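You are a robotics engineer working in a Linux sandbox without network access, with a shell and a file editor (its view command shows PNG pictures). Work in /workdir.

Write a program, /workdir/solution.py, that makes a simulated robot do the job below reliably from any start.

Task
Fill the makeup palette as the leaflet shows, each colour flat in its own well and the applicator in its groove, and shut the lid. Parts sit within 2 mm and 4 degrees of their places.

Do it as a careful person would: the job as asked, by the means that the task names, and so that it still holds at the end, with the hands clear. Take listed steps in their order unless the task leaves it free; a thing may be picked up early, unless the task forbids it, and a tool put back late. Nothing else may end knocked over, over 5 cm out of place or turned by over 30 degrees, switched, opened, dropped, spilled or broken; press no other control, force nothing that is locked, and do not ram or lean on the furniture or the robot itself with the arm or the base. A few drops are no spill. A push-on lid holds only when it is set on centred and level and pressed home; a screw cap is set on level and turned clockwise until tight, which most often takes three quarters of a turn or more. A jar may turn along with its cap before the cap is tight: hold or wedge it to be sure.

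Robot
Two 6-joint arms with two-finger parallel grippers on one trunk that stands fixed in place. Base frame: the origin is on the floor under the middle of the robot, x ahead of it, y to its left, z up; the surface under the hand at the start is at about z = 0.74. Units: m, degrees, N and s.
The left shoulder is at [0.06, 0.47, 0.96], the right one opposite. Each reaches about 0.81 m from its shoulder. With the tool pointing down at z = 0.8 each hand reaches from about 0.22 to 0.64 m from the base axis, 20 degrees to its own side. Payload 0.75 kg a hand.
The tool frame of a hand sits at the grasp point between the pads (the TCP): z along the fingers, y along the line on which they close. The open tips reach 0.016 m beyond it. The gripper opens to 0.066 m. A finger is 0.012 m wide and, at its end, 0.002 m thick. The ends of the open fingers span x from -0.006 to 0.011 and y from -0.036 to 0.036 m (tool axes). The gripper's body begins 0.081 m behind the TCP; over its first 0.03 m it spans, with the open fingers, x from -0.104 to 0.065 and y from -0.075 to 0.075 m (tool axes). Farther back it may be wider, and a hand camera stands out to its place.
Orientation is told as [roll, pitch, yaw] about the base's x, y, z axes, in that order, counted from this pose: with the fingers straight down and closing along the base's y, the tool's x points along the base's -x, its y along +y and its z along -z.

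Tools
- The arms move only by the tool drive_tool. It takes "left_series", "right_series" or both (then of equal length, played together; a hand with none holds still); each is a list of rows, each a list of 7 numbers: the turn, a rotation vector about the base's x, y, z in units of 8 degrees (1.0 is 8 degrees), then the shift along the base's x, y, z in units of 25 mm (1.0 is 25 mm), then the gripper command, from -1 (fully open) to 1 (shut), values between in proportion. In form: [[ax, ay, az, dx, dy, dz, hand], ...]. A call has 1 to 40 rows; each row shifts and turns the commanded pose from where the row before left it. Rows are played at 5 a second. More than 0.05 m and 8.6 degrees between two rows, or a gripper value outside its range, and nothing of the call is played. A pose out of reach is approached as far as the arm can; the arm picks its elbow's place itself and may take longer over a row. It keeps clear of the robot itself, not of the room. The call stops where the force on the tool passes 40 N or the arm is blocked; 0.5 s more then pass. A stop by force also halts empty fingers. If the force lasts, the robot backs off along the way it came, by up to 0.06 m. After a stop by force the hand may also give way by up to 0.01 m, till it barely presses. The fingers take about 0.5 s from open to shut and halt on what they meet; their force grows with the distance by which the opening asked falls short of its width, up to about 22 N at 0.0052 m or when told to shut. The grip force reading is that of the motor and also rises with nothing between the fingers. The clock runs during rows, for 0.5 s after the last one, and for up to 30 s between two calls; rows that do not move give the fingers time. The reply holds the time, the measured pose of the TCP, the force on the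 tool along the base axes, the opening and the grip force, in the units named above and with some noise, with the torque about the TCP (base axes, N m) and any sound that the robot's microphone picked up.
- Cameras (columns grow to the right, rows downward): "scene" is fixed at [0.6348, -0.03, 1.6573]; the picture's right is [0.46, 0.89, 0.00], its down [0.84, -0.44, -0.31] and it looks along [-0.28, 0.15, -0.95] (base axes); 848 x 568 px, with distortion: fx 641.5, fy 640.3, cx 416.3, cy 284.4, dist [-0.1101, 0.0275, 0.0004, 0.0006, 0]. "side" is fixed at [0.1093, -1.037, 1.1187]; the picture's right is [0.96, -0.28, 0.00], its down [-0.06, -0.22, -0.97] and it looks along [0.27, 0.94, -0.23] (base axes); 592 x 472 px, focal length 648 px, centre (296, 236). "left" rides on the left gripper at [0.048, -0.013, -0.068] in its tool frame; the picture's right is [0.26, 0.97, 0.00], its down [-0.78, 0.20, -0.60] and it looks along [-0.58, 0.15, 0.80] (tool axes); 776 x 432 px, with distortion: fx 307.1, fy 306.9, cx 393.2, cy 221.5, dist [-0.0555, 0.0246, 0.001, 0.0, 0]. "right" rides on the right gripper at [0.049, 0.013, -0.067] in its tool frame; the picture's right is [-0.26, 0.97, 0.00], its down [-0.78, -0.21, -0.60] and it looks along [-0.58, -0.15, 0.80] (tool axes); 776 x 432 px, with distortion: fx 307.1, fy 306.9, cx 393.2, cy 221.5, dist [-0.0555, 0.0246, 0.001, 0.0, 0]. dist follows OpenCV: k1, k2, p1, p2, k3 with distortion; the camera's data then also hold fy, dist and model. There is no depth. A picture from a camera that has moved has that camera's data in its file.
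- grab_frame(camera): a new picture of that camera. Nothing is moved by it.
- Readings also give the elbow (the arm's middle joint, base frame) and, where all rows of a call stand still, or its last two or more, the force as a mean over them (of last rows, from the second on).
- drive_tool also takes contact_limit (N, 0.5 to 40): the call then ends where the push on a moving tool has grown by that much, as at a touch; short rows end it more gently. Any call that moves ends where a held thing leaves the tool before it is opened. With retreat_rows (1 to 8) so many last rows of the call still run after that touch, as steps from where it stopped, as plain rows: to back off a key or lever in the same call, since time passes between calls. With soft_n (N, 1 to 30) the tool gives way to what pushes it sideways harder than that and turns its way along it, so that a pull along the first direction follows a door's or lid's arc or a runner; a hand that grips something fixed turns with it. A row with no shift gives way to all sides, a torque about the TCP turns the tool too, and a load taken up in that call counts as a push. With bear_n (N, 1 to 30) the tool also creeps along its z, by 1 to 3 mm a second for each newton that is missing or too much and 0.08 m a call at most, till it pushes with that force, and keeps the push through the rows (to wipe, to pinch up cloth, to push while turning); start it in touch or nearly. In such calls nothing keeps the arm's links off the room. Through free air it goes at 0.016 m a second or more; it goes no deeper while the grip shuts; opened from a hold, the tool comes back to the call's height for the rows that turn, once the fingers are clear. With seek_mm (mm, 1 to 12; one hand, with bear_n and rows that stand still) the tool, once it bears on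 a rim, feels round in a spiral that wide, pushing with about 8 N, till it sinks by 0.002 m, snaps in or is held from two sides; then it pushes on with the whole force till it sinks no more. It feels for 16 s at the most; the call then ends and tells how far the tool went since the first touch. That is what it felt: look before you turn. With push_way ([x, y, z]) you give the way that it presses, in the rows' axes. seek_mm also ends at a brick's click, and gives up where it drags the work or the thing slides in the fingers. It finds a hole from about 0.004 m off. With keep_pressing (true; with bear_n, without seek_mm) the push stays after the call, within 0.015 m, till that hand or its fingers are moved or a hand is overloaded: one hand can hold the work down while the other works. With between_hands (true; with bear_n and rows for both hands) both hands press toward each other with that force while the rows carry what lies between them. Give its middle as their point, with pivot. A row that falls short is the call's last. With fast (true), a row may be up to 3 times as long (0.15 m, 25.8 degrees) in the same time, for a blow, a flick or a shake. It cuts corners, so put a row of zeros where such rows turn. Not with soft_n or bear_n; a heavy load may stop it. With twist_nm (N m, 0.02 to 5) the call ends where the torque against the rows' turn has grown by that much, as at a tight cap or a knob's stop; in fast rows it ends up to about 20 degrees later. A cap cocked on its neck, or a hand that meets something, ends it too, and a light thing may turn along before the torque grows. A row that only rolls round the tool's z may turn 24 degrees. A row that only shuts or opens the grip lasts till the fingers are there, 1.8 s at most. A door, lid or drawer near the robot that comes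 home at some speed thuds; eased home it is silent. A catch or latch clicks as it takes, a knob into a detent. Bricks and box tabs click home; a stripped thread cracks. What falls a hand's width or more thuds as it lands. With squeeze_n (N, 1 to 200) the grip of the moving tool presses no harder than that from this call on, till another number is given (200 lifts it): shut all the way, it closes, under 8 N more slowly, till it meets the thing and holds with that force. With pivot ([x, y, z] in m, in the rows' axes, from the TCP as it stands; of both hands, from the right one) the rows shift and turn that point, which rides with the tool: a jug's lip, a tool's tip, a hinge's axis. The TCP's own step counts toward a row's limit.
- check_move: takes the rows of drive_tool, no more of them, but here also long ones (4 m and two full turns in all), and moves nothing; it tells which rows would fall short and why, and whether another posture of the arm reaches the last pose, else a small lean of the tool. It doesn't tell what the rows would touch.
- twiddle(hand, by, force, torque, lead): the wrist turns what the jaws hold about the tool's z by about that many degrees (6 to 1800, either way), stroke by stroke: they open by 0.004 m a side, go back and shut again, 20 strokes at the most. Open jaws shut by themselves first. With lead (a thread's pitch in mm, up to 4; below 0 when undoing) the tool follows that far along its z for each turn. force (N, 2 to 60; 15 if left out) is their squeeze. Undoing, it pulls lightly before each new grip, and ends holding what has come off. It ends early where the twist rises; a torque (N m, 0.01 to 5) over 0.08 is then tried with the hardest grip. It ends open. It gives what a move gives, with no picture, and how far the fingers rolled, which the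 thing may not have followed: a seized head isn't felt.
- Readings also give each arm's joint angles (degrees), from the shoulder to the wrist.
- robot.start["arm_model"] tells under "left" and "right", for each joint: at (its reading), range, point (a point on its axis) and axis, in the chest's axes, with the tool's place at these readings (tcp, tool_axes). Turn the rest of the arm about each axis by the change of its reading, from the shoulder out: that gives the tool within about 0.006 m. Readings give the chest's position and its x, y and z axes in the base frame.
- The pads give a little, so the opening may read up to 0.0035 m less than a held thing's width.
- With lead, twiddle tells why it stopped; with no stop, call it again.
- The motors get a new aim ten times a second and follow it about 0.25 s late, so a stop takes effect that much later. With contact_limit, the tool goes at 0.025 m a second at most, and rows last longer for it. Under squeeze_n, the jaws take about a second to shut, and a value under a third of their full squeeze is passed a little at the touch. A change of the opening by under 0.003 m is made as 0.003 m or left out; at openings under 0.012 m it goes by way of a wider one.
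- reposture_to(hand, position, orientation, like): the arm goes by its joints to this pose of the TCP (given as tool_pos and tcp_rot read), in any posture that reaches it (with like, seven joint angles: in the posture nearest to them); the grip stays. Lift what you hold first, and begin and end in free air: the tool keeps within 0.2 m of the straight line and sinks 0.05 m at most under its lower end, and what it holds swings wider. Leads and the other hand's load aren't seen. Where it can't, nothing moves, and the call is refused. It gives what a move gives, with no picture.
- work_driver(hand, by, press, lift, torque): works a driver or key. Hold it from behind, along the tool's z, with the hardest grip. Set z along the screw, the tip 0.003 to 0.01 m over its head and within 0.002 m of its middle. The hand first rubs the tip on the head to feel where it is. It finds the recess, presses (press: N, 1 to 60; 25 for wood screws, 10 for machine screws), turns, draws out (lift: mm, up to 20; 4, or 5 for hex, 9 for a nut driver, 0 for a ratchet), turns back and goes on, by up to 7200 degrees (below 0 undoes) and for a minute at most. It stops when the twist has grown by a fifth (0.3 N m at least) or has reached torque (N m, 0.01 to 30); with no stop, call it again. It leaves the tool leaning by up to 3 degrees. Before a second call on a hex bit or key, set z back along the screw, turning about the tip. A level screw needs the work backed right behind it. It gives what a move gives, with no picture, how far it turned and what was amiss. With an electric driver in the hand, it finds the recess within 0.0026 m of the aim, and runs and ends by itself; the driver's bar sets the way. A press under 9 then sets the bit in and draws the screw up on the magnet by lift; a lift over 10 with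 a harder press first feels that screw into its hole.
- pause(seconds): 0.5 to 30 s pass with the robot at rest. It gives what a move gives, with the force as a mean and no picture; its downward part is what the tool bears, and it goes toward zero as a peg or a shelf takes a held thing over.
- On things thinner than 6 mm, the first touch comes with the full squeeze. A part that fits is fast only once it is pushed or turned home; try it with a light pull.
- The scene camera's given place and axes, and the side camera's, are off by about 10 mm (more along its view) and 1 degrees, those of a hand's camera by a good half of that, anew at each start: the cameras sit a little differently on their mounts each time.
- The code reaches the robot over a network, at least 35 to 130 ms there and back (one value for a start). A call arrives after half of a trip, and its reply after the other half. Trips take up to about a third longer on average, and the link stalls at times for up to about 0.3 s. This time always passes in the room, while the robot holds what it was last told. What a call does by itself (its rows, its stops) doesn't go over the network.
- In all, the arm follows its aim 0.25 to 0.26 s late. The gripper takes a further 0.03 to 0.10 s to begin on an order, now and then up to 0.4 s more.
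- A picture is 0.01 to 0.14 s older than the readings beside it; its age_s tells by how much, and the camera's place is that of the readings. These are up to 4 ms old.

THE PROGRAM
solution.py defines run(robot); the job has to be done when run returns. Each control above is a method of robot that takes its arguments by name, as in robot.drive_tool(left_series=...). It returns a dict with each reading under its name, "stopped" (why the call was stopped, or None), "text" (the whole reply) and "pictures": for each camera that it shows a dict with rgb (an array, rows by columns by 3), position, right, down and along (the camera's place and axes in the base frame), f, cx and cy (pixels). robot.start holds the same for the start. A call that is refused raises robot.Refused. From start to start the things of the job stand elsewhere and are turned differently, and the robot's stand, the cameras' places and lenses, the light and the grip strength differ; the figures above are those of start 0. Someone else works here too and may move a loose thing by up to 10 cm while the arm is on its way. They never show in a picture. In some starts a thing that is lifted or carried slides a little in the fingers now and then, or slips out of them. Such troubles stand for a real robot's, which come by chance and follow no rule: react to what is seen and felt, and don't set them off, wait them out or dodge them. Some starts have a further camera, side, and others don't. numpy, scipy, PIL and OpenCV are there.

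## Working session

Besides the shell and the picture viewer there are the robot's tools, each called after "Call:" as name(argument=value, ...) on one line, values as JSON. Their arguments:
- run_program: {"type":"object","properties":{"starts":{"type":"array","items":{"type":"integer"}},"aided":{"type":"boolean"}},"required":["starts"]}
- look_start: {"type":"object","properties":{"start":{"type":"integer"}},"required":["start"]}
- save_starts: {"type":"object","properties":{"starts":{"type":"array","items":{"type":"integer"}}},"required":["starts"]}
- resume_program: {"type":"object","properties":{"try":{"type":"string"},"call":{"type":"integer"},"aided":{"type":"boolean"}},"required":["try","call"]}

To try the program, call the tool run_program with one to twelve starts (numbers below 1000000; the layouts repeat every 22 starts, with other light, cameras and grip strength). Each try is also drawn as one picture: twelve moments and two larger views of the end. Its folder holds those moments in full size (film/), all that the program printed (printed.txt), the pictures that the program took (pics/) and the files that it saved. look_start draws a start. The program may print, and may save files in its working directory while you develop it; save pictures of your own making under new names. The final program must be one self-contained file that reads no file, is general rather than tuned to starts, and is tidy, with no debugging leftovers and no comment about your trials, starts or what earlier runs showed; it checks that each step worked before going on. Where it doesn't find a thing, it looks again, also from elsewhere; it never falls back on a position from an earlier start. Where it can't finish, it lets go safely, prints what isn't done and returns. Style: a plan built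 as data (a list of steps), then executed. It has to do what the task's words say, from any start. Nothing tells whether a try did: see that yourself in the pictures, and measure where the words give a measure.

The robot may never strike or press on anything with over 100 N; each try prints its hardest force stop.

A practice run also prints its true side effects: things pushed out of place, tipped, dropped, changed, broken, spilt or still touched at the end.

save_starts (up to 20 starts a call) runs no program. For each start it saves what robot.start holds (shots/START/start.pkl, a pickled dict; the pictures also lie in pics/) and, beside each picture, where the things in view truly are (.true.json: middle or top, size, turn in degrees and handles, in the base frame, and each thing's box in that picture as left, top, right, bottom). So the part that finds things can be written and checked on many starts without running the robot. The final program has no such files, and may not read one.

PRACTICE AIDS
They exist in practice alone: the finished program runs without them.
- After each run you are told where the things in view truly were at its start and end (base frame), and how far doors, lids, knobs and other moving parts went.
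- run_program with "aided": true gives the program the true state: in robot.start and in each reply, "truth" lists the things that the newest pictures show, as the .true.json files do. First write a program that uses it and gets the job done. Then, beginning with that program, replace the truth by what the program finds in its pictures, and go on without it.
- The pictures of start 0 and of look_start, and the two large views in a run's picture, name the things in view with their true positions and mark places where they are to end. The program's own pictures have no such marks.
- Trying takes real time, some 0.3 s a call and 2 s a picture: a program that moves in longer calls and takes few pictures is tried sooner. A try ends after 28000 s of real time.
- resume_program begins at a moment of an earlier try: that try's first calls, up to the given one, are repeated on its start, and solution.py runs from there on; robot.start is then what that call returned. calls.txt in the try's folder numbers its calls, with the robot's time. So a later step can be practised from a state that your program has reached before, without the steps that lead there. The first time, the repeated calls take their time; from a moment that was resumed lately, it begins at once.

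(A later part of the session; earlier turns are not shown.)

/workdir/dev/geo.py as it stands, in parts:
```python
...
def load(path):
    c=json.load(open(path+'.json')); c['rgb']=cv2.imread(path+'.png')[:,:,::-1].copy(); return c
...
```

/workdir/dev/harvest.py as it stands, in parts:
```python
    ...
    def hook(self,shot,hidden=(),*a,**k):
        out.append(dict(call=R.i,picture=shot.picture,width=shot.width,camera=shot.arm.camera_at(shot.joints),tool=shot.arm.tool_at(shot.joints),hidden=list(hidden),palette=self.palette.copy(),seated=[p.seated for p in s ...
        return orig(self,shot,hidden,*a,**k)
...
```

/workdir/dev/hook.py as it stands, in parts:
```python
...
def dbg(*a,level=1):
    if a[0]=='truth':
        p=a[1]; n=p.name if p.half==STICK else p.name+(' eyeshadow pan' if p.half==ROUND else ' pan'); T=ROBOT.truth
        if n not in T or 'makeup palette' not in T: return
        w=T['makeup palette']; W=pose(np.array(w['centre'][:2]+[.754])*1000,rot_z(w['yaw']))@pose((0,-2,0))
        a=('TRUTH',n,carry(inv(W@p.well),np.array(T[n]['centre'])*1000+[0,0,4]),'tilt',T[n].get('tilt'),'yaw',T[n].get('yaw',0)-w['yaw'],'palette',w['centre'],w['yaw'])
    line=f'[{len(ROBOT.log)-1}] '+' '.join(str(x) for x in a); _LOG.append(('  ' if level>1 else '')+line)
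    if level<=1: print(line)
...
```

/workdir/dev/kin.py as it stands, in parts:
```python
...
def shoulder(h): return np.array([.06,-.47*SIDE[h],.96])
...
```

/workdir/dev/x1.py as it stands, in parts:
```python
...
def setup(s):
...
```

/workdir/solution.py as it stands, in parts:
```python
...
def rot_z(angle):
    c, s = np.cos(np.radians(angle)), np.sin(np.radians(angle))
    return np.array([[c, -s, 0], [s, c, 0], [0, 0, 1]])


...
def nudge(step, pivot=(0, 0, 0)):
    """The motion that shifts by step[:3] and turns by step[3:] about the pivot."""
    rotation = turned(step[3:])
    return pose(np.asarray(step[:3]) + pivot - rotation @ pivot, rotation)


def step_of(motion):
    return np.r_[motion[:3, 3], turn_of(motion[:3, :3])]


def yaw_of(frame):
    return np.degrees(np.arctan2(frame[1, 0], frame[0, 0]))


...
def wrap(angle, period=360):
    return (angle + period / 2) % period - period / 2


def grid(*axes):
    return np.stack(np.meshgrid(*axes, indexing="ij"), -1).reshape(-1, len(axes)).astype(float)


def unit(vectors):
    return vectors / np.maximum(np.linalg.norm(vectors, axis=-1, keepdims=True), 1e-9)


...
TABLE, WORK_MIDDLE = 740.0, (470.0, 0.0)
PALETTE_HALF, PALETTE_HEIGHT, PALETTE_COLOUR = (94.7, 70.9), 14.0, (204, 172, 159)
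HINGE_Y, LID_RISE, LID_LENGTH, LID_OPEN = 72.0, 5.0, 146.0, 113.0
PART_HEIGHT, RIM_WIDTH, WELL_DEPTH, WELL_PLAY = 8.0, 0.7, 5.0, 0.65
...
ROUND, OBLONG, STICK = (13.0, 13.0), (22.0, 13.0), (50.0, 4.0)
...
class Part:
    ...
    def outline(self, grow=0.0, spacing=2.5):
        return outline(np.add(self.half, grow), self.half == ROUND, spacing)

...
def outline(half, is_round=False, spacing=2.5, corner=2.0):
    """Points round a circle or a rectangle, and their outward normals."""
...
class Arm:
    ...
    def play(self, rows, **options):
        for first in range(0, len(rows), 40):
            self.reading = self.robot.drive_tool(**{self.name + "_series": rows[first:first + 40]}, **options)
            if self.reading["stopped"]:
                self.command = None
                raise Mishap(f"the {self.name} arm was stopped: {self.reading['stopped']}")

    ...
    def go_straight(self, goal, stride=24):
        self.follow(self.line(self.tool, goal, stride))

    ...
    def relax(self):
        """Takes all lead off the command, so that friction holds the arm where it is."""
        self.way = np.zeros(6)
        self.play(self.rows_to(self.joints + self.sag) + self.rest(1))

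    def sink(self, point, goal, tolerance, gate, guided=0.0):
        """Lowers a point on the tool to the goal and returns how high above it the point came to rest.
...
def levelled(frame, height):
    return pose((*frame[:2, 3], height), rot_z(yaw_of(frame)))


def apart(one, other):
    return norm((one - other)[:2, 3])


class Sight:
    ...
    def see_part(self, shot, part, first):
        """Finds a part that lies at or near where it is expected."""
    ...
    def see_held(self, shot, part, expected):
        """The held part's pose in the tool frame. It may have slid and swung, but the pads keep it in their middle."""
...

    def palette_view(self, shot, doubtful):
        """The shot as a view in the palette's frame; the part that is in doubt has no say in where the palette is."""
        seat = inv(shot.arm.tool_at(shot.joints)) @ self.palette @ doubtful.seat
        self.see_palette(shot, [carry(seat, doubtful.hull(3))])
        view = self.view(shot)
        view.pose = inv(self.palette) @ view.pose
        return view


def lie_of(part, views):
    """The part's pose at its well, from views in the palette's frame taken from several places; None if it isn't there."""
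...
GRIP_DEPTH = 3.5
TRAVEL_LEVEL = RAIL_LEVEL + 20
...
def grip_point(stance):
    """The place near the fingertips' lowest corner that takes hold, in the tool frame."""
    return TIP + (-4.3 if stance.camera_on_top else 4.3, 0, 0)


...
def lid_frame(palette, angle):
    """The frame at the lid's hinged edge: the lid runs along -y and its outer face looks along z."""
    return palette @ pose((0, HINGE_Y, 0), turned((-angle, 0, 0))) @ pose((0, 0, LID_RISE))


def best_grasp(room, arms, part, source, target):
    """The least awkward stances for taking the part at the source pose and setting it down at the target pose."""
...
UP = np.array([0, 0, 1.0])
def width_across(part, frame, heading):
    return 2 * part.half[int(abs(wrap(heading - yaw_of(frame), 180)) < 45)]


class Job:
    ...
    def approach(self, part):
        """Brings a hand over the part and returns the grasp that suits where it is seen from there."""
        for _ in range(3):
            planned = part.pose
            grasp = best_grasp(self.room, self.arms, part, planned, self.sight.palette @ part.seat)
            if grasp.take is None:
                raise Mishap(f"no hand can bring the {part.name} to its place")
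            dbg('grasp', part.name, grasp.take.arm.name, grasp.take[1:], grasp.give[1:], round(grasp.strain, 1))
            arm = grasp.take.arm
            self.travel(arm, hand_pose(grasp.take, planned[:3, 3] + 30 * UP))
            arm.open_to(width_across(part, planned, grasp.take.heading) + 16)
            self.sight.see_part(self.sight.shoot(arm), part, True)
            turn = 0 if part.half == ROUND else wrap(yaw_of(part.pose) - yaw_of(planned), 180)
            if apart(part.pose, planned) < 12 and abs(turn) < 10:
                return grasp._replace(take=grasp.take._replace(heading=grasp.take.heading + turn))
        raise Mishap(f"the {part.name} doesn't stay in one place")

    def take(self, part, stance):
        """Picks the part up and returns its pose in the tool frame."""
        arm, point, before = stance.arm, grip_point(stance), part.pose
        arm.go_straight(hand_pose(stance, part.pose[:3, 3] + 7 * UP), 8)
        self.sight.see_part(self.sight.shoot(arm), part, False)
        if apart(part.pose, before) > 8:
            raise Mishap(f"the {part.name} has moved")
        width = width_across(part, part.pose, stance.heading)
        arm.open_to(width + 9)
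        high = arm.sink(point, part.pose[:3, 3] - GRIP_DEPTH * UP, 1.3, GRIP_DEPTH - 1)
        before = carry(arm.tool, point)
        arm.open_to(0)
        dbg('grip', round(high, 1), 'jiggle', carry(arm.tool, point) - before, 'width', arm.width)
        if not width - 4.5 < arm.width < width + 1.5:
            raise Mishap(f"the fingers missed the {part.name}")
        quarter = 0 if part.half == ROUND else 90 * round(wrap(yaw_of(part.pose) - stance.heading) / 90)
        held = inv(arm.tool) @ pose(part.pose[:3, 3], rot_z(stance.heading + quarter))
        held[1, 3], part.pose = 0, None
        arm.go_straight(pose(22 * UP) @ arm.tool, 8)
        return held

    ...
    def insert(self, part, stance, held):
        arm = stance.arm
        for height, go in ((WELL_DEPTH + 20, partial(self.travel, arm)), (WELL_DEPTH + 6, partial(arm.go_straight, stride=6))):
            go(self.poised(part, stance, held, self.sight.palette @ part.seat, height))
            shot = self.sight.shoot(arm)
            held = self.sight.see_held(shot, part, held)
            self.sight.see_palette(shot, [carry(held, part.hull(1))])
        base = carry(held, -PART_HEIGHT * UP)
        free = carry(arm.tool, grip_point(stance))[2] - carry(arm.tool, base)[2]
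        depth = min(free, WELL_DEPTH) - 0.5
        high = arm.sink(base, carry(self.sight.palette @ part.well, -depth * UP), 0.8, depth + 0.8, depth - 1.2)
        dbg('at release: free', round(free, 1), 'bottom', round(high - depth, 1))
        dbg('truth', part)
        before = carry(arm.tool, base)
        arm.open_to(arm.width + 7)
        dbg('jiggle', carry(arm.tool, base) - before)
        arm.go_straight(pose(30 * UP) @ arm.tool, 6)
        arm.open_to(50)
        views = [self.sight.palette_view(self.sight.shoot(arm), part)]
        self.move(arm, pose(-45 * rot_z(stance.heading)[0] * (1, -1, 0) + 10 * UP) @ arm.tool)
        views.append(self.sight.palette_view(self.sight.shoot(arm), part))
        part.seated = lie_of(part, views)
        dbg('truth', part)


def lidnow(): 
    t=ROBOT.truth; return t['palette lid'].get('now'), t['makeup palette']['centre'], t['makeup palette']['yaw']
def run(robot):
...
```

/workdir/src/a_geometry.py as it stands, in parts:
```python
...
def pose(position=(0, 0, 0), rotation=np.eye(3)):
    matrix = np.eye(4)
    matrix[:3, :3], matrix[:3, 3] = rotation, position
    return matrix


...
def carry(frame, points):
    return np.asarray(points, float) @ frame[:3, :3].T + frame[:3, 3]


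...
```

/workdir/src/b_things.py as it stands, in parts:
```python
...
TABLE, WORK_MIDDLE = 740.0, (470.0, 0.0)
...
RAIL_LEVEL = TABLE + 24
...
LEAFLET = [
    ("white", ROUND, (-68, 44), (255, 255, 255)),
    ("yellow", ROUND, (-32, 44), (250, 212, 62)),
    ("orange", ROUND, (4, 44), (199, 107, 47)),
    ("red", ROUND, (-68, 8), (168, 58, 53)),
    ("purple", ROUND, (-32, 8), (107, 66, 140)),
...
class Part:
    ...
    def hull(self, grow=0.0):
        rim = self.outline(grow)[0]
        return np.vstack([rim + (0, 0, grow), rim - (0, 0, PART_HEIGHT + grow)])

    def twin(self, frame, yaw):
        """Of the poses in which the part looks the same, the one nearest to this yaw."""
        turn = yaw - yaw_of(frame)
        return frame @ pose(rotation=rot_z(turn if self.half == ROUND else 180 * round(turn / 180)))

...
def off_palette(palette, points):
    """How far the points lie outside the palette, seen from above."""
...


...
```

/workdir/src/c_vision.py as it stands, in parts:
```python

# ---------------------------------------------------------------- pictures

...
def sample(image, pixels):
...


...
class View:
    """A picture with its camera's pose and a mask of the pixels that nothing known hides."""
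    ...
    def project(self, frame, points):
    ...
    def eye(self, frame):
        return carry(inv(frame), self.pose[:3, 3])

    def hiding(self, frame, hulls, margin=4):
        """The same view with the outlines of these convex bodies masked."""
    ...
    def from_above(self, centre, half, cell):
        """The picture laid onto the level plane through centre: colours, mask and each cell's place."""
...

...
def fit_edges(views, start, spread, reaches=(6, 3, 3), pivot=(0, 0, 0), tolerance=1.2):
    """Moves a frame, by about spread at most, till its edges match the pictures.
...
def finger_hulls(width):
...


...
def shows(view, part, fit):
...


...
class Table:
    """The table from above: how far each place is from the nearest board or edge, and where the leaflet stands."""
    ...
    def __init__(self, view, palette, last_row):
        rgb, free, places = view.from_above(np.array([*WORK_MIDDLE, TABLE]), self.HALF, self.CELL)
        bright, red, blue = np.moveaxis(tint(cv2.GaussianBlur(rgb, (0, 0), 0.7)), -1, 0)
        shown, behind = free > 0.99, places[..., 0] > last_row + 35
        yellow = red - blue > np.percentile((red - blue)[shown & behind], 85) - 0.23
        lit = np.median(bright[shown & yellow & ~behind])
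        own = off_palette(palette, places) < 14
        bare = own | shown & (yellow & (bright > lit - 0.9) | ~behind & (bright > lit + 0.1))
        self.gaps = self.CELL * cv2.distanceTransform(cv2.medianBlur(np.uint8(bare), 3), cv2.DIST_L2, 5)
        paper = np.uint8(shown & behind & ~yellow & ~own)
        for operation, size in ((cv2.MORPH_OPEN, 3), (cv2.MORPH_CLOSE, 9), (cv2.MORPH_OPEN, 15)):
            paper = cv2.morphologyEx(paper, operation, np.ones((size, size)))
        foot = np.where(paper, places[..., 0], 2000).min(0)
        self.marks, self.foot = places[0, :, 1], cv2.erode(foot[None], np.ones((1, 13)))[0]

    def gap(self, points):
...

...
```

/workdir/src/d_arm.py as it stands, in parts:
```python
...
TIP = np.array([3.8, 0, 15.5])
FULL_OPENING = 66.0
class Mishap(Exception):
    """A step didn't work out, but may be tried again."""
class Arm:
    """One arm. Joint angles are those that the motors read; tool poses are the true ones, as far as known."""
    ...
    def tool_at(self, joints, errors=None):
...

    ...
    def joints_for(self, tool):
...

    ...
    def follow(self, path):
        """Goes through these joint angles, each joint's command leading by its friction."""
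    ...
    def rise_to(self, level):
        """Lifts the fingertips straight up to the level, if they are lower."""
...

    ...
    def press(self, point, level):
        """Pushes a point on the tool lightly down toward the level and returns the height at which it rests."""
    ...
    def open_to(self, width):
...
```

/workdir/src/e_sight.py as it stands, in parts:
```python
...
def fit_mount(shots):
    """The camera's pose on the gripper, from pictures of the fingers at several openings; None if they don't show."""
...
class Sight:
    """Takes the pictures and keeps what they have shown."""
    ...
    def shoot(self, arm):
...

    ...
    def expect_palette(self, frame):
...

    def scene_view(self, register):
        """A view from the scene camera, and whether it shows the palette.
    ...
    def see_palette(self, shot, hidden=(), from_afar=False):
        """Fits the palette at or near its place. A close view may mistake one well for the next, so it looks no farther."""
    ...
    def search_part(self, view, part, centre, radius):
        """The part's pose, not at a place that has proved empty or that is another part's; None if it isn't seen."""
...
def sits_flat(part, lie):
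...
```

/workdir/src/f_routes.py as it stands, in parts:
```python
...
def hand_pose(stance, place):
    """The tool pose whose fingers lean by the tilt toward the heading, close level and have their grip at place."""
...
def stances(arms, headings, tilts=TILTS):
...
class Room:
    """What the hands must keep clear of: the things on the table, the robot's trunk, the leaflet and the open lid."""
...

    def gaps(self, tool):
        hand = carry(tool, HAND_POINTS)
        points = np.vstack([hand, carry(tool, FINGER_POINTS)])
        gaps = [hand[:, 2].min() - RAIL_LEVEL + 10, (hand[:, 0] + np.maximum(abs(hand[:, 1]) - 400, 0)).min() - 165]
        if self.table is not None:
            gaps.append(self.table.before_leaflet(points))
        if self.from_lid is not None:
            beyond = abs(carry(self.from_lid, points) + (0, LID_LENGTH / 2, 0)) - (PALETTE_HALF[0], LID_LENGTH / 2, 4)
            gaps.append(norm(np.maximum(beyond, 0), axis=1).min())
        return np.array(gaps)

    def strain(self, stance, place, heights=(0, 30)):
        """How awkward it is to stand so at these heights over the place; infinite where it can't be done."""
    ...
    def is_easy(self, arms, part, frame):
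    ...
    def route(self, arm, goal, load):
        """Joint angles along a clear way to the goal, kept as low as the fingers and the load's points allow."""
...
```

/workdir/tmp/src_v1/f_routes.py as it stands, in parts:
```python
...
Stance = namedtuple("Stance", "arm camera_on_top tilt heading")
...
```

```bash
cd /workdir; cat > src/g_job.py <<'E'


# ---------------------------------------------------------------- the job

Load = namedtuple("Load", "part stance held source")

# Straight walls by which the palette can be pinched: middle, direction, thickness, the wells that must be empty.
WALLS = [((58, 26), 0, 8.7, ("highlighter", "blusher")), ((58, -10), 0, 8.7, ("blusher", "bronzer")),
         ((87.7, 8), 90, 14.0, ("blusher",)), ((87.7, -28), 90, 14.0, ("bronzer",)),
         ((-35, -66), 0, 9.8, ("applicator",)), ((35, -66), 0, 9.8, ("applicator",))]


class Hands:
    """Moves the two arms about the room, one at a time."""

    def __init__(self, robot):
        self.arms = [Arm(robot, "left"), Arm(robot, "right")]
        self.parts = [Part(*row) for row in LEAFLET]
        self.sight = Sight(robot, self.arms, self.parts)
        self.table, self.load, self.parked = None, None, set()

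    @property
    def room(self):
        return Room(self.table, self.sight.palette)

    def move(self, arm, goal):
        self.parked.discard(arm)
        arm.follow(self.room.route(arm, goal, [carry(self.load.held, self.load.part.hull())] if self.load else []))

    def park(self, arm):
        if arm not in self.parked:
            self.move(arm, hand_pose(Stance(arm, False, 0, 0), np.array([230, arm.shoulder[1], 980])))
            self.parked.add(arm)

    def park_both(self):
        for arm in self.arms:
            self.park(arm)

    def travel(self, arm, goal):
        """Takes a hand to the goal by a clear way, with the other one out of the way."""
        self.park(next(other for other in self.arms if other is not arm))
        self.move(arm, goal)

    def hover(self, arms, place, tilts=(18, 26, 34)):
        """Brings the hand that has it easiest to the place and returns its stance."""
        room, options = self.room, stances(arms, range(0, 360, 15), tilts)
        costs = [room.strain(stance, place, [0])
                 + abs(stance.arm.joints_for(hand_pose(stance, place)) - stance.arm.joints).max() / 300
                 for stance in options]
        if min(costs) == np.inf:
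            raise Mishap("no hand reaches there")
        stance = options[np.argmin(costs)]
        self.travel(stance.arm, hand_pose(stance, place))
        return stance


class Job(Hands):
    """The steps of the job. Each checks its outcome, and raises Mishap where it has to be done again."""

    # ---- finding things

    def scan(self):
        """Views from the hands' cameras, high over the table."""
        for y in (0, 170, -170, 320, -320):
            arm = self.hover(self.arms, np.array([420, y, 930]), [34]).arm
            arm.open_to(FULL_OPENING)
            yield self.sight.view(self.sight.shoot(arm))

    def survey(self, register=False):
        """Looks at the whole table with the hands out of the way."""
        self.park_both()
        view, found = self.sight.scene_view(register)
        if not found and not self.sight.palette_is_sure:
            fit = next(filter(None, map(self.sight.search_palette, self.scan())), None)
            if fit is None:
                raise Mishap("the palette is nowhere to be seen")
            self.sight.expect_palette(fit.pose)
        for part in self.parts:
            if part.seated is None and (part.pose is None or register):
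                part.pose = self.sight.search_part(view, part, np.array([*WORK_MIDDLE, RAIL_LEVEL]), 400)
                dbg(part.name, None if part.pose is None else part.pose[:3, 3], level=1 + (part.pose is not None))
        rows = [part.pose[0, 3] for part in self.parts if part.pose is not None] or [self.sight.palette[0, 3]]
        self.table = Table(view, self.sight.palette, self.table.last_row if self.table else np.median(rows) + 55)
        return view

    def calibrate(self, arm):
        """Learns where the camera sits from the fingers, and the joints' errors from looks at the palette."""
        if not self.sight.palette_is_sure and arm.mount is not arm.stated_mount:
            self.survey()
        self.hover([arm], self.lookout(arm), [26])
        shots = []
        for width in (24, 45, FULL_OPENING):
            arm.open_to(width)
            shots.append(self.sight.shoot(arm))
        mount = fit_mount(shots)
        if mount is None:
            raise Mishap(f"the {arm.name} fingers don't show clearly")
        arm.mount = mount
        self.sight.see_palette(shots[-1], from_afar=True)
        for ahead, tilt in (((-30, -70 * arm.side, 50), 12), ((-30, -20 * arm.side, 40), 38)):
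            self.hover([arm], self.clear_place(arm, self.sight.palette[:3, 3] + ahead, tilt), [tilt])
            self.sight.see_palette(self.sight.shoot(arm))

    def locate_palette(self):
        """Finds the palette again if it has not been where it was expected."""
        if not self.sight.palette_is_sure:
            self.survey()
            arm = self.arms[int(self.sight.palette[1, 3] < 0)]
            self.hover([arm], self.lookout(arm))
            arm.open_to(FULL_OPENING)
            self.sight.see_palette(self.sight.shoot(arm), from_afar=True)
            self.survey(register=True)

    def locate_part(self, part):
        self.survey()
        if part.pose is None:
            finds = (self.sight.search_part(view, part, np.r_[view.pose[:2, 3], RAIL_LEVEL], 220) for view in self.scan())
            part.pose = next((found for found in finds if found is not None), None)
        if part.pose is None:
            part.not_at = []
            raise Mishap(f"the {part.name} is nowhere to be seen")
E
echo
```

```text
(no output)
```

```bash
cd /workdir; cat > src/g_job.py <<'E'


# ---------------------------------------------------------------- moving about and finding things

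Load = namedtuple("Load", "part stance held source")
ALL_ROUND = range(0, 360, 15)


class Bench:
    """The two arms, which move one at a time, and what is known of the things before them."""

    def __init__(self, robot):
        self.robot, self.arms = robot, [Arm(robot, "left"), Arm(robot, "right")]
        self.parts = [Part(*row) for row in LEAFLET]
        self.sight = Sight(robot, self.arms, self.parts)
        self.table, self.load, self.parked = None, None, set()

    @property
    def room(self):
        return Room(self.table, self.sight.palette)

    def move(self, arm, goal):
        self.parked.discard(arm)
        arm.follow(self.room.route(arm, goal, [carry(self.load.held, self.load.part.hull())] if self.load else []))

    def park(self, *arms):
        for arm in arms:
            if arm not in self.parked:
                self.move(arm, hand_pose(Stance(arm, False, 0, 0), np.array([230, arm.shoulder[1], 980])))
                self.parked.add(arm)

    def travel(self, arm, goal):
        """Takes a hand to the goal by a clear way, with the other one out of the way."""
        self.park(*(other for other in self.arms if other is not arm))
        self.move(arm, goal)

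    def hover(self, options, places, sights):
        """Brings a hand to the first place or another, in the easiest stance from which its camera has the sights."""
        room, best, choice = self.room, np.inf, None
        views = {arm: View(self.robot.start["pictures"][arm.name], arm.mount).hiding(np.eye(4), finger_hulls(50))
                 for arm in self.arms}
        for place, stance in product(places, options):
            cost = room.strain(stance, place, [0]) + norm(place - places[0]) / 80
            if cost < best:
                tool, view = hand_pose(stance, place), views[stance.arm]
                cost += abs(stance.arm.joints_for(tool) - stance.arm.joints).max() / 300
                cost += 3 * (1 - sample(view.free, view.project(inv(tool), sights)[None]).mean())
            if cost < best:
                best, choice = cost, (stance, place)
        if choice is None:
            raise Mishap("no hand reaches there")
        dbg('hover', choice[0].arm.name, choice[0][1:], choice[1] - places[0], round(best, 1), level=2)
        self.travel(choice[0].arm, hand_pose(*choice))
        return choice[0]

    def hover_over_palette(self, arms, offset, tilt):
        places = self.sight.palette[:3, 3] + offset + grid((0, -60, 60), (0, -60, 60, -120, 120), [0])
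        sights = carry(self.sight.palette, grid(np.linspace(-90, 90, 7), np.linspace(-70, 70, 5), [0]))
        return self.hover(stances(arms, ALL_ROUND, [tilt]), places, sights).arm

    def scan(self):
        """Views from the hands' cameras, high over the table."""
        for y in (0, 170, -170, 320, -320):
            sights = grid((350, 450, 550), (y - 100, y, y + 100), [TABLE])
            arm = self.hover(stances(self.arms, ALL_ROUND, [34]), grid((420, 360), [y], [930]), sights).arm
            arm.open_to(FULL_OPENING)
            yield self.sight.view(self.sight.shoot(arm))

    def survey(self, register=False):
        """Looks at the whole table with the hands out of the way."""
        self.park(*self.arms)
        view, found = self.sight.scene_view(register)
        if not found and not self.sight.palette_is_sure:
            fit = next(filter(None, map(self.sight.search_palette, self.scan())), None)
            if fit is None:
                raise Mishap("the palette is nowhere to be seen")
            self.sight.expect_palette(fit.pose)
        for part in self.parts:
            if part.seated is None and (part.pose is None or register):
                part.pose = self.sight.search_part(view, part, np.array([*WORK_MIDDLE, RAIL_LEVEL]), 400)
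                dbg(part.name, None if part.pose is None else part.pose[:3, 3], level=1 + (part.pose is not None))
        rows = [part.pose[0, 3] for part in self.parts if part.pose is not None] or [self.sight.palette[0, 3]]
        self.table = Table(view, self.sight.palette, self.table.last_row if self.table else np.median(rows) + 55)
        return view

    def calibrate(self, arm):
        """Learns where the camera sits from the fingers, and the joints' errors from looks at the palette."""
        self.hover_over_palette([arm], (-50, -60 * arm.side, 110), 26)
        shots = []
        for width in (24, 45, FULL_OPENING):
            arm.open_to(width)
            shots.append(self.sight.shoot(arm))
        mount = fit_mount(shots)
        if mount is None:
            raise Mishap(f"the {arm.name} fingers don't show clearly")
        arm.mount = mount
        self.sight.see_palette(shots[-1], from_afar=True)
        for offset, tilt in (((-30, -70 * arm.side, 50), 12), ((-30, -20 * arm.side, 40), 38)):
            self.hover_over_palette([arm], offset, tilt)
            self.sight.see_palette(self.sight.shoot(arm))

    def locate_palette(self):
        """Finds the palette again if it was not where it was expected."""
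        if self.sight.palette_is_sure:
            return
        self.survey()
        calibrated = [arm for arm in self.arms if arm.mount is not arm.stated_mount]
        if len(calibrated) == 2:
            arm = self.hover_over_palette(calibrated, (-50, 0, 110), 26)
            arm.open_to(FULL_OPENING)
            self.sight.see_palette(self.sight.shoot(arm), from_afar=True)
            self.survey(register=True)

    def locate_part(self, part):
        self.survey()
        if part.pose is None:
            finds = (self.sight.search_part(view, part, np.r_[view.pose[:2, 3], RAIL_LEVEL], 220) for view in self.scan())
            part.pose = next((found for found in finds if found is not None), None)
        if part.pose is None:
            part.not_at = []
            raise Mishap(f"the {part.name} is nowhere to be seen")


# ---------------------------------------------------------------- the job

# Straight walls by which the palette can be pinched: middle, direction, thickness, and the wells beside them.
WALLS = [((58, 26), 0, 8.7, {"highlighter", "blusher"}), ((58, -10), 0, 8.7, {"blusher", "bronzer"}),
         ((87.7, 8), 90, 14.0, {"blusher"}), ((87.7, -28), 90, 14.0, {"bronzer"}),
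         ((-35, -66), 0, 9.8, {"applicator"}), ((35, -66), 0, 9.8, {"applicator"})]


class Job(Bench):
    """The steps of the job. Each checks its outcome and raises Mishap where it has to be done again."""

    # ---- the palette's place

    def all_in_reach(self, palette):
        room, left = Room(self.table, palette), [part for part in self.parts if part.seated is None]
        return (all(room.is_easy(self.arms, part, palette @ part.seat) for part in reversed(left))
                and all(room.is_easy(self.arms, part, part.pose) for part in left if part.pose is not None))

    def best_pinch(self, goal):
        """The easiest wall and stance for drawing the palette to the goal: strain, wall, thickness, stance."""
        start, filled = self.sight.palette, {part.name for part in self.parts if part.seated is not None}
        rooms, best = (self.room, Room(self.table, goal)), (np.inf,)
        for middle, direction, thickness, wells in WALLS:
            wall = np.array([*middle, -GRIP_DEPTH])
            for stance in stances(self.arms, [] if wells & filled else [direction, direction + 180], TILTS[:4]):
                strain = sum(room.strain(stance._replace(heading=stance.heading + yaw_of(frame)), carry(frame, wall))
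                             for room, frame in zip(rooms, (start, goal)))
                best = min(best, (strain, wall, thickness, stance), key=lambda choice: choice[0])
        return best

    def better_place(self):
        """The nearest pose of the palette, over bare table, in which all that is left to do is within easy reach."""
        start, rim = self.sight.palette, outline(PALETTE_HALF, spacing=8)[0]
        moves = grid(np.arange(-160, 41, 20), np.arange(-60, 61, 20), [0], [0], [0], (0, -12, 12, -24, 24))
        for move in sorted(moves, key=lambda move: norm(move * (1, 1, 0, 0, 0, 2.5))):
            way = [nudge(share * move, start[:3, 3]) @ start for share in np.linspace(0.2, 1, 5)]
            if min(self.table.gap(carry(frame, rim)) for frame in way) > 9 and self.all_in_reach(way[-1]):
                if self.best_pinch(way[-1])[0] < 12:
                    return way[-1]
        raise Mishap("there is no better place for the palette")

    def bring_palette_near(self):
        """Where a well can't be reached, pinches a wall of the palette and draws it along the table."""
        if self.all_in_reach(self.sight.palette):
            return
        goal = self.better_place()
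        strain, wall, thickness, stance = self.best_pinch(goal)
        dbg('shift', step_of(inv(self.sight.palette) @ goal), goal[:2, 3], round(strain, 1), wall, stance.arm.name, stance[1:])
        arm = stance.arm

        def pinching(palette, height):
            return hand_pose(stance._replace(heading=stance.heading + yaw_of(palette)), carry(palette, wall) + height * UP)

        self.travel(arm, pinching(self.sight.palette, 30))
        arm.open_to(thickness + 20)
        self.sight.see_palette(self.sight.shoot(arm))
        arm.go_straight(pinching(self.sight.palette, 11), 7)
        self.sight.see_palette(self.sight.shoot(arm))
        arm.open_to(thickness + (6 if wall[1] < -60 else 12))
        missing = arm.sink(grip_point(stance), carry(self.sight.palette, wall), 1.4, GRIP_DEPTH + 1)
        arm.open_to(0)
        dbg('pinch', missing, arm.width)
        if missing[2] < -2 or not thickness - 4.5 < arm.width < thickness + 2:
            raise Mishap("the fingers missed the palette's wall")
        self.sight.palette_is_sure = False
        arm.go_straight(pinching(goal, 0), 5)
        arm.relax()
        arm.open_to(thickness + 5)
        arm.rise_to(TRAVEL_LEVEL)
        self.sight.expect_palette(goal)
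        self.locate_palette()
        dbg('shifted', step_of(inv(goal) @ self.sight.palette))
        if apart(self.sight.palette, goal) > 15:
            raise Mishap("the palette didn't come along")

    # ---- the parts

    def fill(self, part):
        """Brings the part into its well, by way of the bare table where no one grasp will do."""
        if part.seated is not None:
            return
        self.locate_palette()
        if part.pose is None:
            self.locate_part(part)
        if apart(part.pose, self.sight.palette @ part.seat) < 8 and self.examine(part):
            return
        for _ in range(3):
            if part.pose is None:
                self.locate_part(part)
            grasp = self.approach(part)
            self.take(part, grasp.take)
            if off_palette(self.sight.palette, grasp.target[:3, 3]) < 0:
                self.insert(part, grasp.give)
                if self.examine(part, grasp.give):
                    return
                raise Mishap(f"the {part.name} doesn't lie flat in its well")
            self.set_down(grasp.give, grasp.target)
        raise Mishap(f"the {part.name} didn't get to its well")

    def bare_spots(self, part):
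        """Poses for the part on the bare table, well apart, the nearest to its way first."""
        middle, margin = (part.pose + self.sight.palette @ part.seat)[:3, 3] / 2, part.half[0] + 32
        others = [other.pose[:3, 3] for other in self.parts if other.pose is not None and other is not part]
        places, chosen = grid(np.arange(290, 560, 20), np.arange(-340, 341, 20), [TABLE + PART_HEIGHT]), []
        for place in places[norm(places - middle, axis=1).argsort()]:
            if (len(chosen) < 6 and min(self.table.gap([place]), off_palette(self.sight.palette, place)) > margin
                    and all(norm(place - other) > 80 for other in others + chosen)):
                chosen.append(place)
        return [pose(place, rot_z(yaw)) for place in chosen for yaw in range(0, 180, 180 if part.half == ROUND else 30)]

    def next_grasp(self, part):
        """The grasp that takes the part to its well, or else to a spot from where a second grasp does."""
        on_palette = off_palette(self.sight.palette, part.pose[:3, 3]) < 0
        best = self.room.best_grasp(self.arms, part, part.pose, self.sight.palette @ part.seat)
        if on_palette or best.strain > 6:
            self.survey()
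            room, least = self.room, np.inf if on_palette else best.strain
            for spot in self.bare_spots(part):
                first = room.best_grasp(self.arms, part, part.pose, spot)
                total = first.strain + 3
                if total < least:
                    total += room.best_grasp(self.arms, part, spot, self.sight.palette @ part.seat).strain
                if total < least:
                    best, least = first, total
            if least == np.inf:
                self.bring_palette_near()
                raise Mishap(f"no hand can bring the {part.name} to its well")
        return best

    def approach(self, part):
        """Brings a hand over the part and returns the grasp that suits where it is seen from there."""
        for _ in range(3):
            planned, grasp = part.pose, self.next_grasp(part)
            stance = grasp.take
            dbg('grasp', part.name, stance.arm.name, np.round(stance[1:]), np.round(grasp.give[1:]), round(grasp.strain, 1), grasp.target[:3, 3])
            part.tried.append(stance)
            self.travel(stance.arm, hand_pose(stance, planned[:3, 3] + 30 * UP))
            stance.arm.open_to(part.width_across(planned, stance.heading) + 16)
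            self.sight.see_part(self.sight.shoot(stance.arm), part, first=True)
            turn = yaw_of(inv(planned) @ part.twin(part.pose, yaw_of(planned)))
            if apart(part.pose, planned) < 12 and abs(turn) < 10:
                return grasp._replace(take=stance._replace(heading=stance.heading + turn))
            part.tried.pop()
        raise Mishap(f"the {part.name} doesn't stay in one place")

    def take(self, part, stance):
        """Grips the part by its upper half, or as low as it gets on the palette, and lifts it."""
        arm, point, before = stance.arm, grip_point(stance), part.pose
        arm.go_straight(hand_pose(stance, before[:3, 3] + 8 * UP), 8)
        self.sight.see_part(self.sight.shoot(arm), part, first=False)
        if apart(part.pose, before) > 8:
            raise Mishap(f"the {part.name} has moved")
        top, width = part.pose[:3, 3], part.width_across(part.pose, stance.heading)
        goal = top - GRIP_DEPTH * UP
        if off_palette(self.sight.palette, top) < 0:
            goal[2] = TABLE + PALETTE_HEIGHT + 0.6
        arm.open_to(width + 9)
        for last in (False, False, True):
            missing = arm.sink(point, goal, 1.4, top[2] - goal[2] - 1)
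            if last or (abs(missing[2]) < 1.3 and norm(missing[:2]) < 2.2):
                break
            dbg('again', missing)
            arm.go_straight(hand_pose(stance, top + 6 * UP), 8)
        arm.relax()
        if carry(arm.tool, point)[2] > top[2] - 1.2:
            raise Mishap(f"the fingers don't get round the {part.name}")
        arm.open_to(0)
        dbg('grip', missing, 'now', goal - carry(arm.tool, point), 'width', round(arm.width, 1))
        quarter = 0 if part.half == ROUND else 90 * round(wrap(yaw_of(part.pose) - stance.heading) / 90)
        held = inv(arm.tool) @ pose(top, rot_z(stance.heading + quarter))
        held[1, 3] = 0
        self.load, part.pose, part.not_at = Load(part, stance, held, part.pose), None, []
        self.check_grip()
        arm.rise_to(TRAVEL_LEVEL)
        self.check_grip()

    def check_grip(self):
        part, stance, held, _ = self.load
        if not -4.5 < stance.arm.width - 2 * part.half[int(abs(held[1, 1]) > 0.7)] < 1.5:
            raise Mishap(f"the {part.name} is not squarely between the fingers")

    def poised(self, stance, target, height):
        """The tool pose, as near to the stance as can be, that holds the load level at this height over the target."""
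        frame = self.load.part.twin(target, yaw_of(hand_pose(stance, UP) @ self.load.held))
        return pose(height * UP) @ frame @ inv(self.load.held)

    def release(self, arm):
        self.load = None
        arm.open_to(arm.width + 7)
        arm.rise_to(TRAVEL_LEVEL)

    def set_down(self, stance, target):
        """Lays the load on the table or back on its rails."""
        arm, part, held = stance.arm, self.load.part, self.load.held
        self.travel(arm, self.poised(stance, target, TRAVEL_LEVEL + 3 - target[2, 3]))
        self.check_grip()
        arm.go_straight(self.poised(stance, target, 8), 7)
        missing = arm.sink(held[:3, 3], target[:3, 3] + UP, 2.0, 2)
        rest = arm.press(held[:3, 3], target[2, 3] - 1)
        dbg('set down', missing, round(rest - target[2, 3], 1))
        self.release(arm)
        part.pose, part.tried = target, []

    def look_at_load(self):
        """Looks where the load sits in the fingers and where the palette lies."""
        self.check_grip()
        part, stance, held, _ = self.load
        shot = self.sight.shoot(stance.arm)
        self.load = self.load._replace(held=self.sight.see_held(shot, part, held))
        self.sight.see_palette(shot, [carry(self.load.held, part.hull(1))])

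    def insert(self, part, stance):
        """Lowers the load into its well and lets go only once it has entered."""
        arm = stance.arm
        self.travel(arm, self.poised(stance, self.sight.palette @ part.seat, WELL_DEPTH + 22))
        self.look_at_load()
        for _ in range(4):
            arm.go_straight(self.poised(stance, self.sight.palette @ part.seat, WELL_DEPTH + 6), 6)
            self.look_at_load()
            base, brim = carry(self.load.held, -PART_HEIGHT * UP), (self.sight.palette @ part.well)[:3, 3]
            depth = min(carry(arm.tool, grip_point(stance))[2] - carry(arm.tool, base)[2], WELL_DEPTH)
            missing = arm.sink(base, brim - 0.8 * UP, 0.8, 1.6)
            entered = brim[2] - arm.press(base, brim[2] - depth + 0.3)
            dbg('at release: free', round(depth, 1), 'missing', missing, 'entered', round(entered, 1))
            dbg('truth', part)
            if entered > min(2.0, depth - 1.2):
                return self.release(arm)
        raise Mishap(f"the {part.name} doesn't go into its well")

    def examine(self, part, stance=None):
        """Looks at the well from two places and tells whether the part lies flat in it."""
        seat = self.sight.palette @ part.seat
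        over, sights = seat[:3, 3] + 30 * UP, carry(seat, part.outline(2)[0])
        if stance is None:
            stance = self.hover(stances(self.arms, ALL_ROUND, (18, 34)), [over], sights)
        stance.arm.open_to(50)
        views = [self.sight.palette_view(self.sight.shoot(stance.arm), part)]
        asides = np.array([(-45, 0, 10), (-30, 35, 10), (-30, -35, 10), (35, 0, 25), (0, 0, 55)])
        self.hover([stance], over + asides @ rot_z(stance.heading).T, sights)
        views.append(self.sight.palette_view(self.sight.shoot(stance.arm), part))
        lie = lie_of(part, views)
        dbg('truth', part)
        if lie is not None and sits_flat(part, lie):
            part.seated, part.pose = lie, None
        else:
            part.pose = None if lie is None else levelled(self.sight.palette @ lie, (self.sight.palette @ lie)[2, 3])
        return part.seated is not None

    def inspect(self):
        """Looks over the filled palette, and more closely at any part that doesn't show in its well."""
        view = self.survey()
        view.pose, doubtful = inv(self.sight.palette) @ view.pose, []
        for part in self.parts:
            if part.seated is not None:
                fit = fit_edges({view: partial(part_edges, part)}, part.seated, (2, 2, 0.1, 0.1, 0.1, 1), (3, 2))
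                dbg('inspect', part.name, round(fit.support, 2), round(apart(fit.pose, part.seated), 1), shows(view, part, fit), level=2)
                if not shows(view, part, fit) or apart(fit.pose, part.seated) > 4:
                    doubtful.append(part)
        for part in self.parts:
            if part in doubtful:
                dbg('doubtful', part.name)
                part.seated, part.pose = None, self.sight.palette @ part.seat
            self.fill(part)

    # ---- the lid

    def best_hook(self):
        """The stance in which the fingers lie most nearly along the open lid, and where along its edge they hook."""
        palette, room, best = self.sight.palette, Room(self.table), (np.inf,)
        for stance, along in product(stances(self.arms, ALL_ROUND), (-60, -30, 0, 30, 60)):
            crossing = hand_pose(stance, UP)[:3, 2] @ lid_frame(palette, LID_OPEN)[:3, 2]
            way = [behind_lid(palette, stance, along, back) for back in (55, 0)]
            way += [on_lid(palette, angle, along) for angle in (LID_OPEN, 80, 44)]
            cost = (crossing / 0.35) ** 2 + (along / 100) ** 2
            if cost < best[0]:
                cost += sum(room.strain(stance, place, [0]) for place in way) / 3
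            if cost < best[0] and self.room.gaps(hand_pose(stance, way[0])).min() > 0:
                best = cost, stance, along
        if best[0] == np.inf:
            raise Mishap("no hand reaches behind the lid")
        dbg('hook', round(best[0], 1), best[1].arm.name, best[1][1:], best[2])
        return best[1:]

    def shut_lid(self):
        """Tips the lid with the shut fingertips till it sinks by itself; the catch clicks as it takes."""
        self.locate_palette()
        palette, (stance, along) = self.sight.palette, self.best_hook()
        arm = stance.arm
        arm.open_to(0)
        self.travel(arm, hand_pose(stance, behind_lid(palette, stance, along, 55)))
        arm.go_straight(hand_pose(stance, behind_lid(palette, stance, along, 0)), 10)
        arm.clicked = False
        arm.follow([arm.joints_for(hand_pose(stance, on_lid(palette, angle, along))) for angle in range(112, 42, -3)])
        arm.play(arm.rest(15))
        dbg('lid', arm.clicked, ROBOT.truth.get('palette lid', {}).get('now'))
        if not arm.clicked:
            self.press_lid()

    def press_lid(self):
        """Presses on a front corner of the lid, which tells by its height whether it is down."""
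        self.survey()
        corners = carry(self.sight.palette, [(75, -56, 30), (-75, -56, 30)])
        stance = self.hover(stances(self.arms, ALL_ROUND), corners, corners)
        arm, point = stance.arm, grip_point(stance)
        arm.open_to(0)
        arm.clicked = False
        arm.sink(point, np.r_[carry(arm.tool, point)[:2], TABLE + PALETTE_HEIGHT + 2], 4, 0)
        height = arm.press(point, TABLE + PALETTE_HEIGHT) - TABLE - PALETTE_HEIGHT
        arm.rise_to(TRAVEL_LEVEL)
        dbg('lid height', height, arm.clicked)
        if not arm.clicked and not 6 < height < 11:
            raise Mishap("the lid is not shut")

    # ---- after a mishap, and at the end

    def let_go(self):
        """Puts back what is still held, or failing that lowers it where it is, and lifts the hands off the work."""
        if self.load is not None:
            part, stance, held, source = self.load
            try:
                stance.arm.rise_to(TRAVEL_LEVEL)
                self.set_down(stance, source)
                part.tried.append(stance)
            except Mishap:
                if stance.arm.width > part.half[1]:
                    place = carry(stance.arm.tool, held[:3, 3])
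                    stance.arm.sink(held[:3, 3], np.r_[place[:2], TABLE + PART_HEIGHT], 10, 0)
                self.release(stance.arm)
        for arm in self.arms:
            if arm not in self.parked:
                if arm.grip == 1:
                    arm.open_to(arm.width + 6)
                arm.rise_to(TRAVEL_LEVEL)

    def clear_hands(self):
        self.let_go()
        self.park(*self.arms)


def on_lid(palette, angle, along):
    """A place on the outer face of the lid, near its free edge."""
    return carry(lid_frame(palette, angle), (along, 18 - LID_LENGTH, 3))


def behind_lid(palette, stance, along, back):
    """Where the fingertips stand to hook the open lid, drawn back along the fingers by so much."""
    lid, fingers = lid_frame(palette, LID_OPEN), hand_pose(stance, UP)[:3, 2]
    outward = unit(lid[:3, 2] - (lid[:3, 2] @ fingers) * fingers)
    return carry(lid, (along, -LID_LENGTH, 0)) + 16 * outward + (22 - back) * fingers


# ---------------------------------------------------------------- the plan

Step = namedtuple("Step", "name action essential")     # without an essential step the later ones make no sense
TRIES = 6


def make_plan(job):
    return [
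        Step("find the palette and the parts", job.survey, True),
        *(Step(f"calibrate the {arm.name} arm", partial(job.calibrate, arm), True) for arm in reversed(job.arms)),
        Step("set the scene camera right", partial(job.survey, register=True), True),
        Step("bring the palette within reach", job.bring_palette_near, False),
        *(Step(f"put the {part.name} in its place", partial(job.fill, part), False) for part in job.parts),
        Step("check that every part lies in its place", job.inspect, True),
        Step("shut the lid", job.shut_lid, True),
    ]


def carry_out(job, step):
    """Tries a step till it works, setting things straight in between, and tells whether it did."""
    for attempt in range(TRIES):
        try:
            job.let_go()
            if attempt:
                job.locate_palette()
            step.action()
            return True
        except Exception as trouble:
            dbg('MISHAP', repr(trouble) if isinstance(trouble, Mishap) else _tb.format_exc())
            print(f"{step.name}: {trouble}")
    return False


def run(robot):
    job = Job(robot)
    plan, not_done = make_plan(job), []
    for number, step in enumerate(plan):
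        if not carry_out(job, step):
            not_done.append(step.name)
            if step.essential:
                not_done += [later.name for later in plan[number + 1:]]
                break
    if not carry_out(job, Step("clear the hands", job.clear_hands, True)):
        not_done.append("clear the hands")
    print("Not done: " + "; ".join(not_done) if not_done else "The palette is filled and shut.")
E
python3 - <<'E'
s=open('/workdir/src/c_vision.py').read()
s=s.replace("        rgb, free, places = view.from_above(np.array([*WORK_MIDDLE, TABLE]), self.HALF, self.CELL)\n","        self.last_row = last_row        # the leaflet stands behind the last row of parts\n        rgb, free, places = view.from_above(np.array([*WORK_MIDDLE, TABLE]), self.HALF, self.CELL)\n")
open('/workdir/src/c_vision.py','w').write(s)
E
cat src/[a-z]_*.py dev/hook.py > solution.py; python3 -m pyflakes solution.py 2>/dev/null || python3 -c "import ast;ast.parse(open('/workdir/solution.py').read())"
```

```text
(no output)
```

```bash
cd /workdir; python3 - <<'E'
s=open('src/f_routes.py').read()
s=s.replace('''            gaps.append(norm(np.maximum(beyond, 0), axis=1).min())
''','''            gaps += map(min, np.split(norm(np.maximum(beyond, 0), axis=1), [len(hand)]))
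''').replace('''    def gaps(self, tool):
''','''    def gaps(self, tool):
        """The room left to each of these things; the last gap is the one between the fingers and the lid."""
''').replace("gaps += map(min, np.split(","gaps += map(np.min, np.split(")
open('src/f_routes.py','w').write(s)
s=open('src/g_job.py').read()
s=s.replace("self.room.gaps(hand_pose(stance, way[0])).min() > 0:","self.room.gaps(hand_pose(stance, way[1]))[:-1].min() > 8:")
s=s.replace('''        if self.all_in_reach(self.sight.palette):
            return
''','''        self.locate_palette()
        if self.all_in_reach(self.sight.palette):
            return
''')
s=s.replace('''            try:
                stance.arm.rise_to(TRAVEL_LEVEL)
                self.set_down(stance, source)
                part.tried.append(stance)
''','''            try:
                self.check_grip()
                stance.arm.rise_to(TRAVEL_LEVEL)
                self.set_down(stance, source)
''').replace("        part.pose, part.tried = target, []\n","        part.pose = target\n").replace('''            self.set_down(grasp.give, grasp.target)
''','''            self.set_down(grasp.give, grasp.target)
            part.tried = []
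''')
open('src/g_job.py','w').write(s)
E
cat > dev/w4.py <<'E'
exec(open('/workdir/dev/x1.py').read().split("if __name__")[0])
class Ideal(Arm):
    def follow(s,path): s.q=np.array(path[-1]); s.n=len(path); s.top=max(carry(s.tool_at(q),TIP)[2] for q in path)
    joints=property(lambda s:s.q)
for s in map(int,sys.argv[1:]) if sys.argv[1:] else range(22):
    arms,parts,W,view,found,tr=setup(s); job=Job(arms[0].robot); t0=time.time()
    for a in job.arms: q=a.joints; a.__class__=Ideal; a.q=q
    for p,q in zip(job.parts,parts): p.pose=q.pose
    job.sight.palette=W; job.sight.palette_is_sure=True
    job.table=Table(view,W,np.median([p.pose[0,3] for p in parts if p.pose is not None])+55)
    job.table.gaps[:int((np.min([p.pose[0,3] for p in parts if p.pose is not None])-45-70)/4)]=np.clip(4*(np.arange(201)[:int((np.min([p.pose[0,3] for p in parts if p.pose is not None])-45-70)/4)]-45),0,50)[:,None]
    job.survey=lambda:job.park(*job.arms); job.park(*job.arms); out=[]
    VERBOSE=0
    for a in job.arms[::-1]:
        for off,t in (((-50,-60*a.side,110),26),((-30,-70*a.side,50),12),((-30,-20*a.side,40),38)):
            job.hover_over_palette([a],off,t); d=carry(a.tool,TIP)-W[:3,3]; out.append('%d,%d'%tuple(d[:2]))
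    out.append('|')
    if not job.all_in_reach(W):
        try:
            g=job.better_place(); b=job.best_pinch(g); out.append(f'SHIFT {step_of(inv(W)@g)} {b[0]:.1f} {b[1]} {b[3].arm.name} {b[3][1:]}'); job.sight.palette=W=g
        except Mishap as e: out.append(str(e))
    for p in job.parts:
        if p.pose is None: continue
        try:
          for k in range(3):
            g=job.next_grasp(p); a=g.take.arm
            job.travel(a,hand_pose(g.take,p.pose[:3,3]+30*UP)); a.q=a.joints_for(hand_pose(g.take,p.pose[:3,3]-3.5*UP))
            job.load=Load(p,g.take,inv(a.tool)@p.pose,p.pose); a.rise_to(TRAVEL_LEVEL)
            job.travel(a,job.poised(g.give,g.target,27)); job.load=None
            if off_palette(W,g.target[:3,3])<0: out.append('%s%d'%(a.name[0],a.top-TRAVEL_LEVEL)); break
            out.append('(%s%d %d,%d)'%(a.name[0],a.top-TRAVEL_LEVEL,*g.target[:2,3])); p.pose=g.target
        except Mishap as e: out.append(p.name+':'+str(e)); job.load=None
        p.pose=None; p.seated=p.seat
    job.park(*job.arms)
    try:
        st,al=job.best_hook(); a=st.arm; job.travel(a,hand_pose(st,behind_lid(W,st,al,55))); out.append(f'HOOK {a.name} {st[1:]} {al} n={hand_pose(st,UP)[:3,2]@lid_frame(W,113)[:3,2]:.2f}')
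        a.q=a.joints_for(hand_pose(st,on_lid(W,44,al))); job.park(a)
    except Mishap as e: out.append('HOOK '+str(e))
    print(s,*out,round(time.time()-t0))
E
(python3 dev/w4.py $(seq 0 10) > tmp/a.txt 2>&1 & python3 dev/w4.py $(seq 11 21) > tmp/b.txt 2>&1; wait); cat tmp/a.txt tmp/b.txt
```

```text
0 -46,-59 -30,-74 -26,-20 -46,60 -30,74 -26,20 | l0 l0 l0 l0 l0 l0 l0 l0 l0 r0 r0 r0 r7 HOOK right (True, 40, 75) 60 n=0.44 6
1 -50,-63 -29,-74 -27,-21 -46,58 -25,130 -27,18 | r0 r0 (l0 410,40) r0 l0 l0 (l0 370,-40) blue:the left arm has no clear way l0 l0 l0 r0 r0 r0 r5 HOOK right (False, 40, 30) 0 n=0.85 14
2 -46,-60 -25,-69 -27,-18 -46,61 -30,74 -27,21 | l0 l0 l0 l0 l0 l0 l0 l0 l0 r0 r0 r0 r8 HOOK right (True, 34, 75) 60 n=0.40 6
3 -46,-59 -30,-74 -26,-20 -46,60 -25,70 -26,19 | l0 r0 (l0 390,20) r0 l0 l0 l0 l0 l0 l0 r0 r0 r0 r6 HOOK right (True, 34, 60) 60 n=0.54 10
4 -46,-61 -27,-12 -27,-22 -46,58 -25,128 -27,17 | r0 r0 r1 r0 r0 r0 r0 l0 r0 highlighter:no hand can bring the highlighter to its well r120 r180 r40 HOOK right (True, 26, 75) 0 n=-0.02 7
5 -46,-59 -29,-74 -26,-20 -46,59 -25,69 -26,20 | l0 l0 l0 l0 l0 l0 l0 l0 l0 r0 r0 r0 r7 HOOK right (True, 40, 15) 0 n=0.86 5
6 -51,-63 -29,-74 -27,-22 -46,60 -26,67 -27,17 | r0 r0 (l0 350,0) orange:the right arm has no clear way l0 l0 l0 l0 l0 l0 r0 r0 r0 r0 HOOK right (True, 34, 90) 30 n=0.26 10
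7 -51,-63 -30,-74 -27,-22 -46,58 -25,131 -27,17 | r0 r0 (l0 390,0) r0 l0 l0 l0 l0 l0 l0 r0 r0 r0 r7 HOOK right (True, 34, 75) 60 n=0.40 9
8 -46,-60 -25,-70 -27,-18 -46,61 -30,74 -27,21 | l0 l0 l0 l0 l0 l0 l0 l0 l0 r0 r0 r0 r6 HOOK left (True, 40, 345) -60 n=0.89 5
9 -46,-61 -30,-74 -27,-21 -46,60 -25,69 -27,18 | l0 l0 l0 l0 l0 l0 l0 l0 l0 r0 r0 r0 r6 HOOK right (True, 40, 60) 60 n=0.62 5
10 -47,-62 -27,-12 -27,-21 -46,61 -26,72 -26,20 | r1 l0 l0 l0 l0 l0 l0 l0 l0 highlighter:no hand can bring the highlighter to its well r191 r191 r180 HOOK right (True, 26, 120) 0 n=0.02 11
Traceback (most recent call last):
  File "/workdir/dev/w4.py", line 12, in <module>
    job.survey=lambda:job.park(*job.arms); job.park(*job.arms); out=[]
                                           ~~~~~~~~^^^^^^^^^^^
  File "/workdir/src/g_job.py", line 29, in park
    self.move(arm, hand_pose(Stance(arm, False, 0, 0), np.array([230, arm.shoulder[1], 980])))
    ~~~~~~~~~^^^^^^^^^^^^^^^^^^^^^^^^^^^^^^^^^^^^^^^^^^^^^^^^^^^^^^^^^^^^^^^^^^^^^^^^^^^^^^^^^
  File "/workdir/src/g_job.py", line 24, in move
    arm.follow(self.room.route(arm, goal, [carry(self.load.held, self.load.part.hull())] if self.load else []))
               ~~~~~~~~~~~~~~~^^^^^^^^^^^^^^^^^^^^^^^^^^^^^^^^^^^^^^^^^^^^^^^^^^^^^^^^^^^^^^^^^^^^^^^^^^^^^^^^
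  File "/workdir/src/f_routes.py", line 91, in route
    raise Mishap(f"the {arm.name} arm has no clear way")
Mishap: the right arm has no clear way
```

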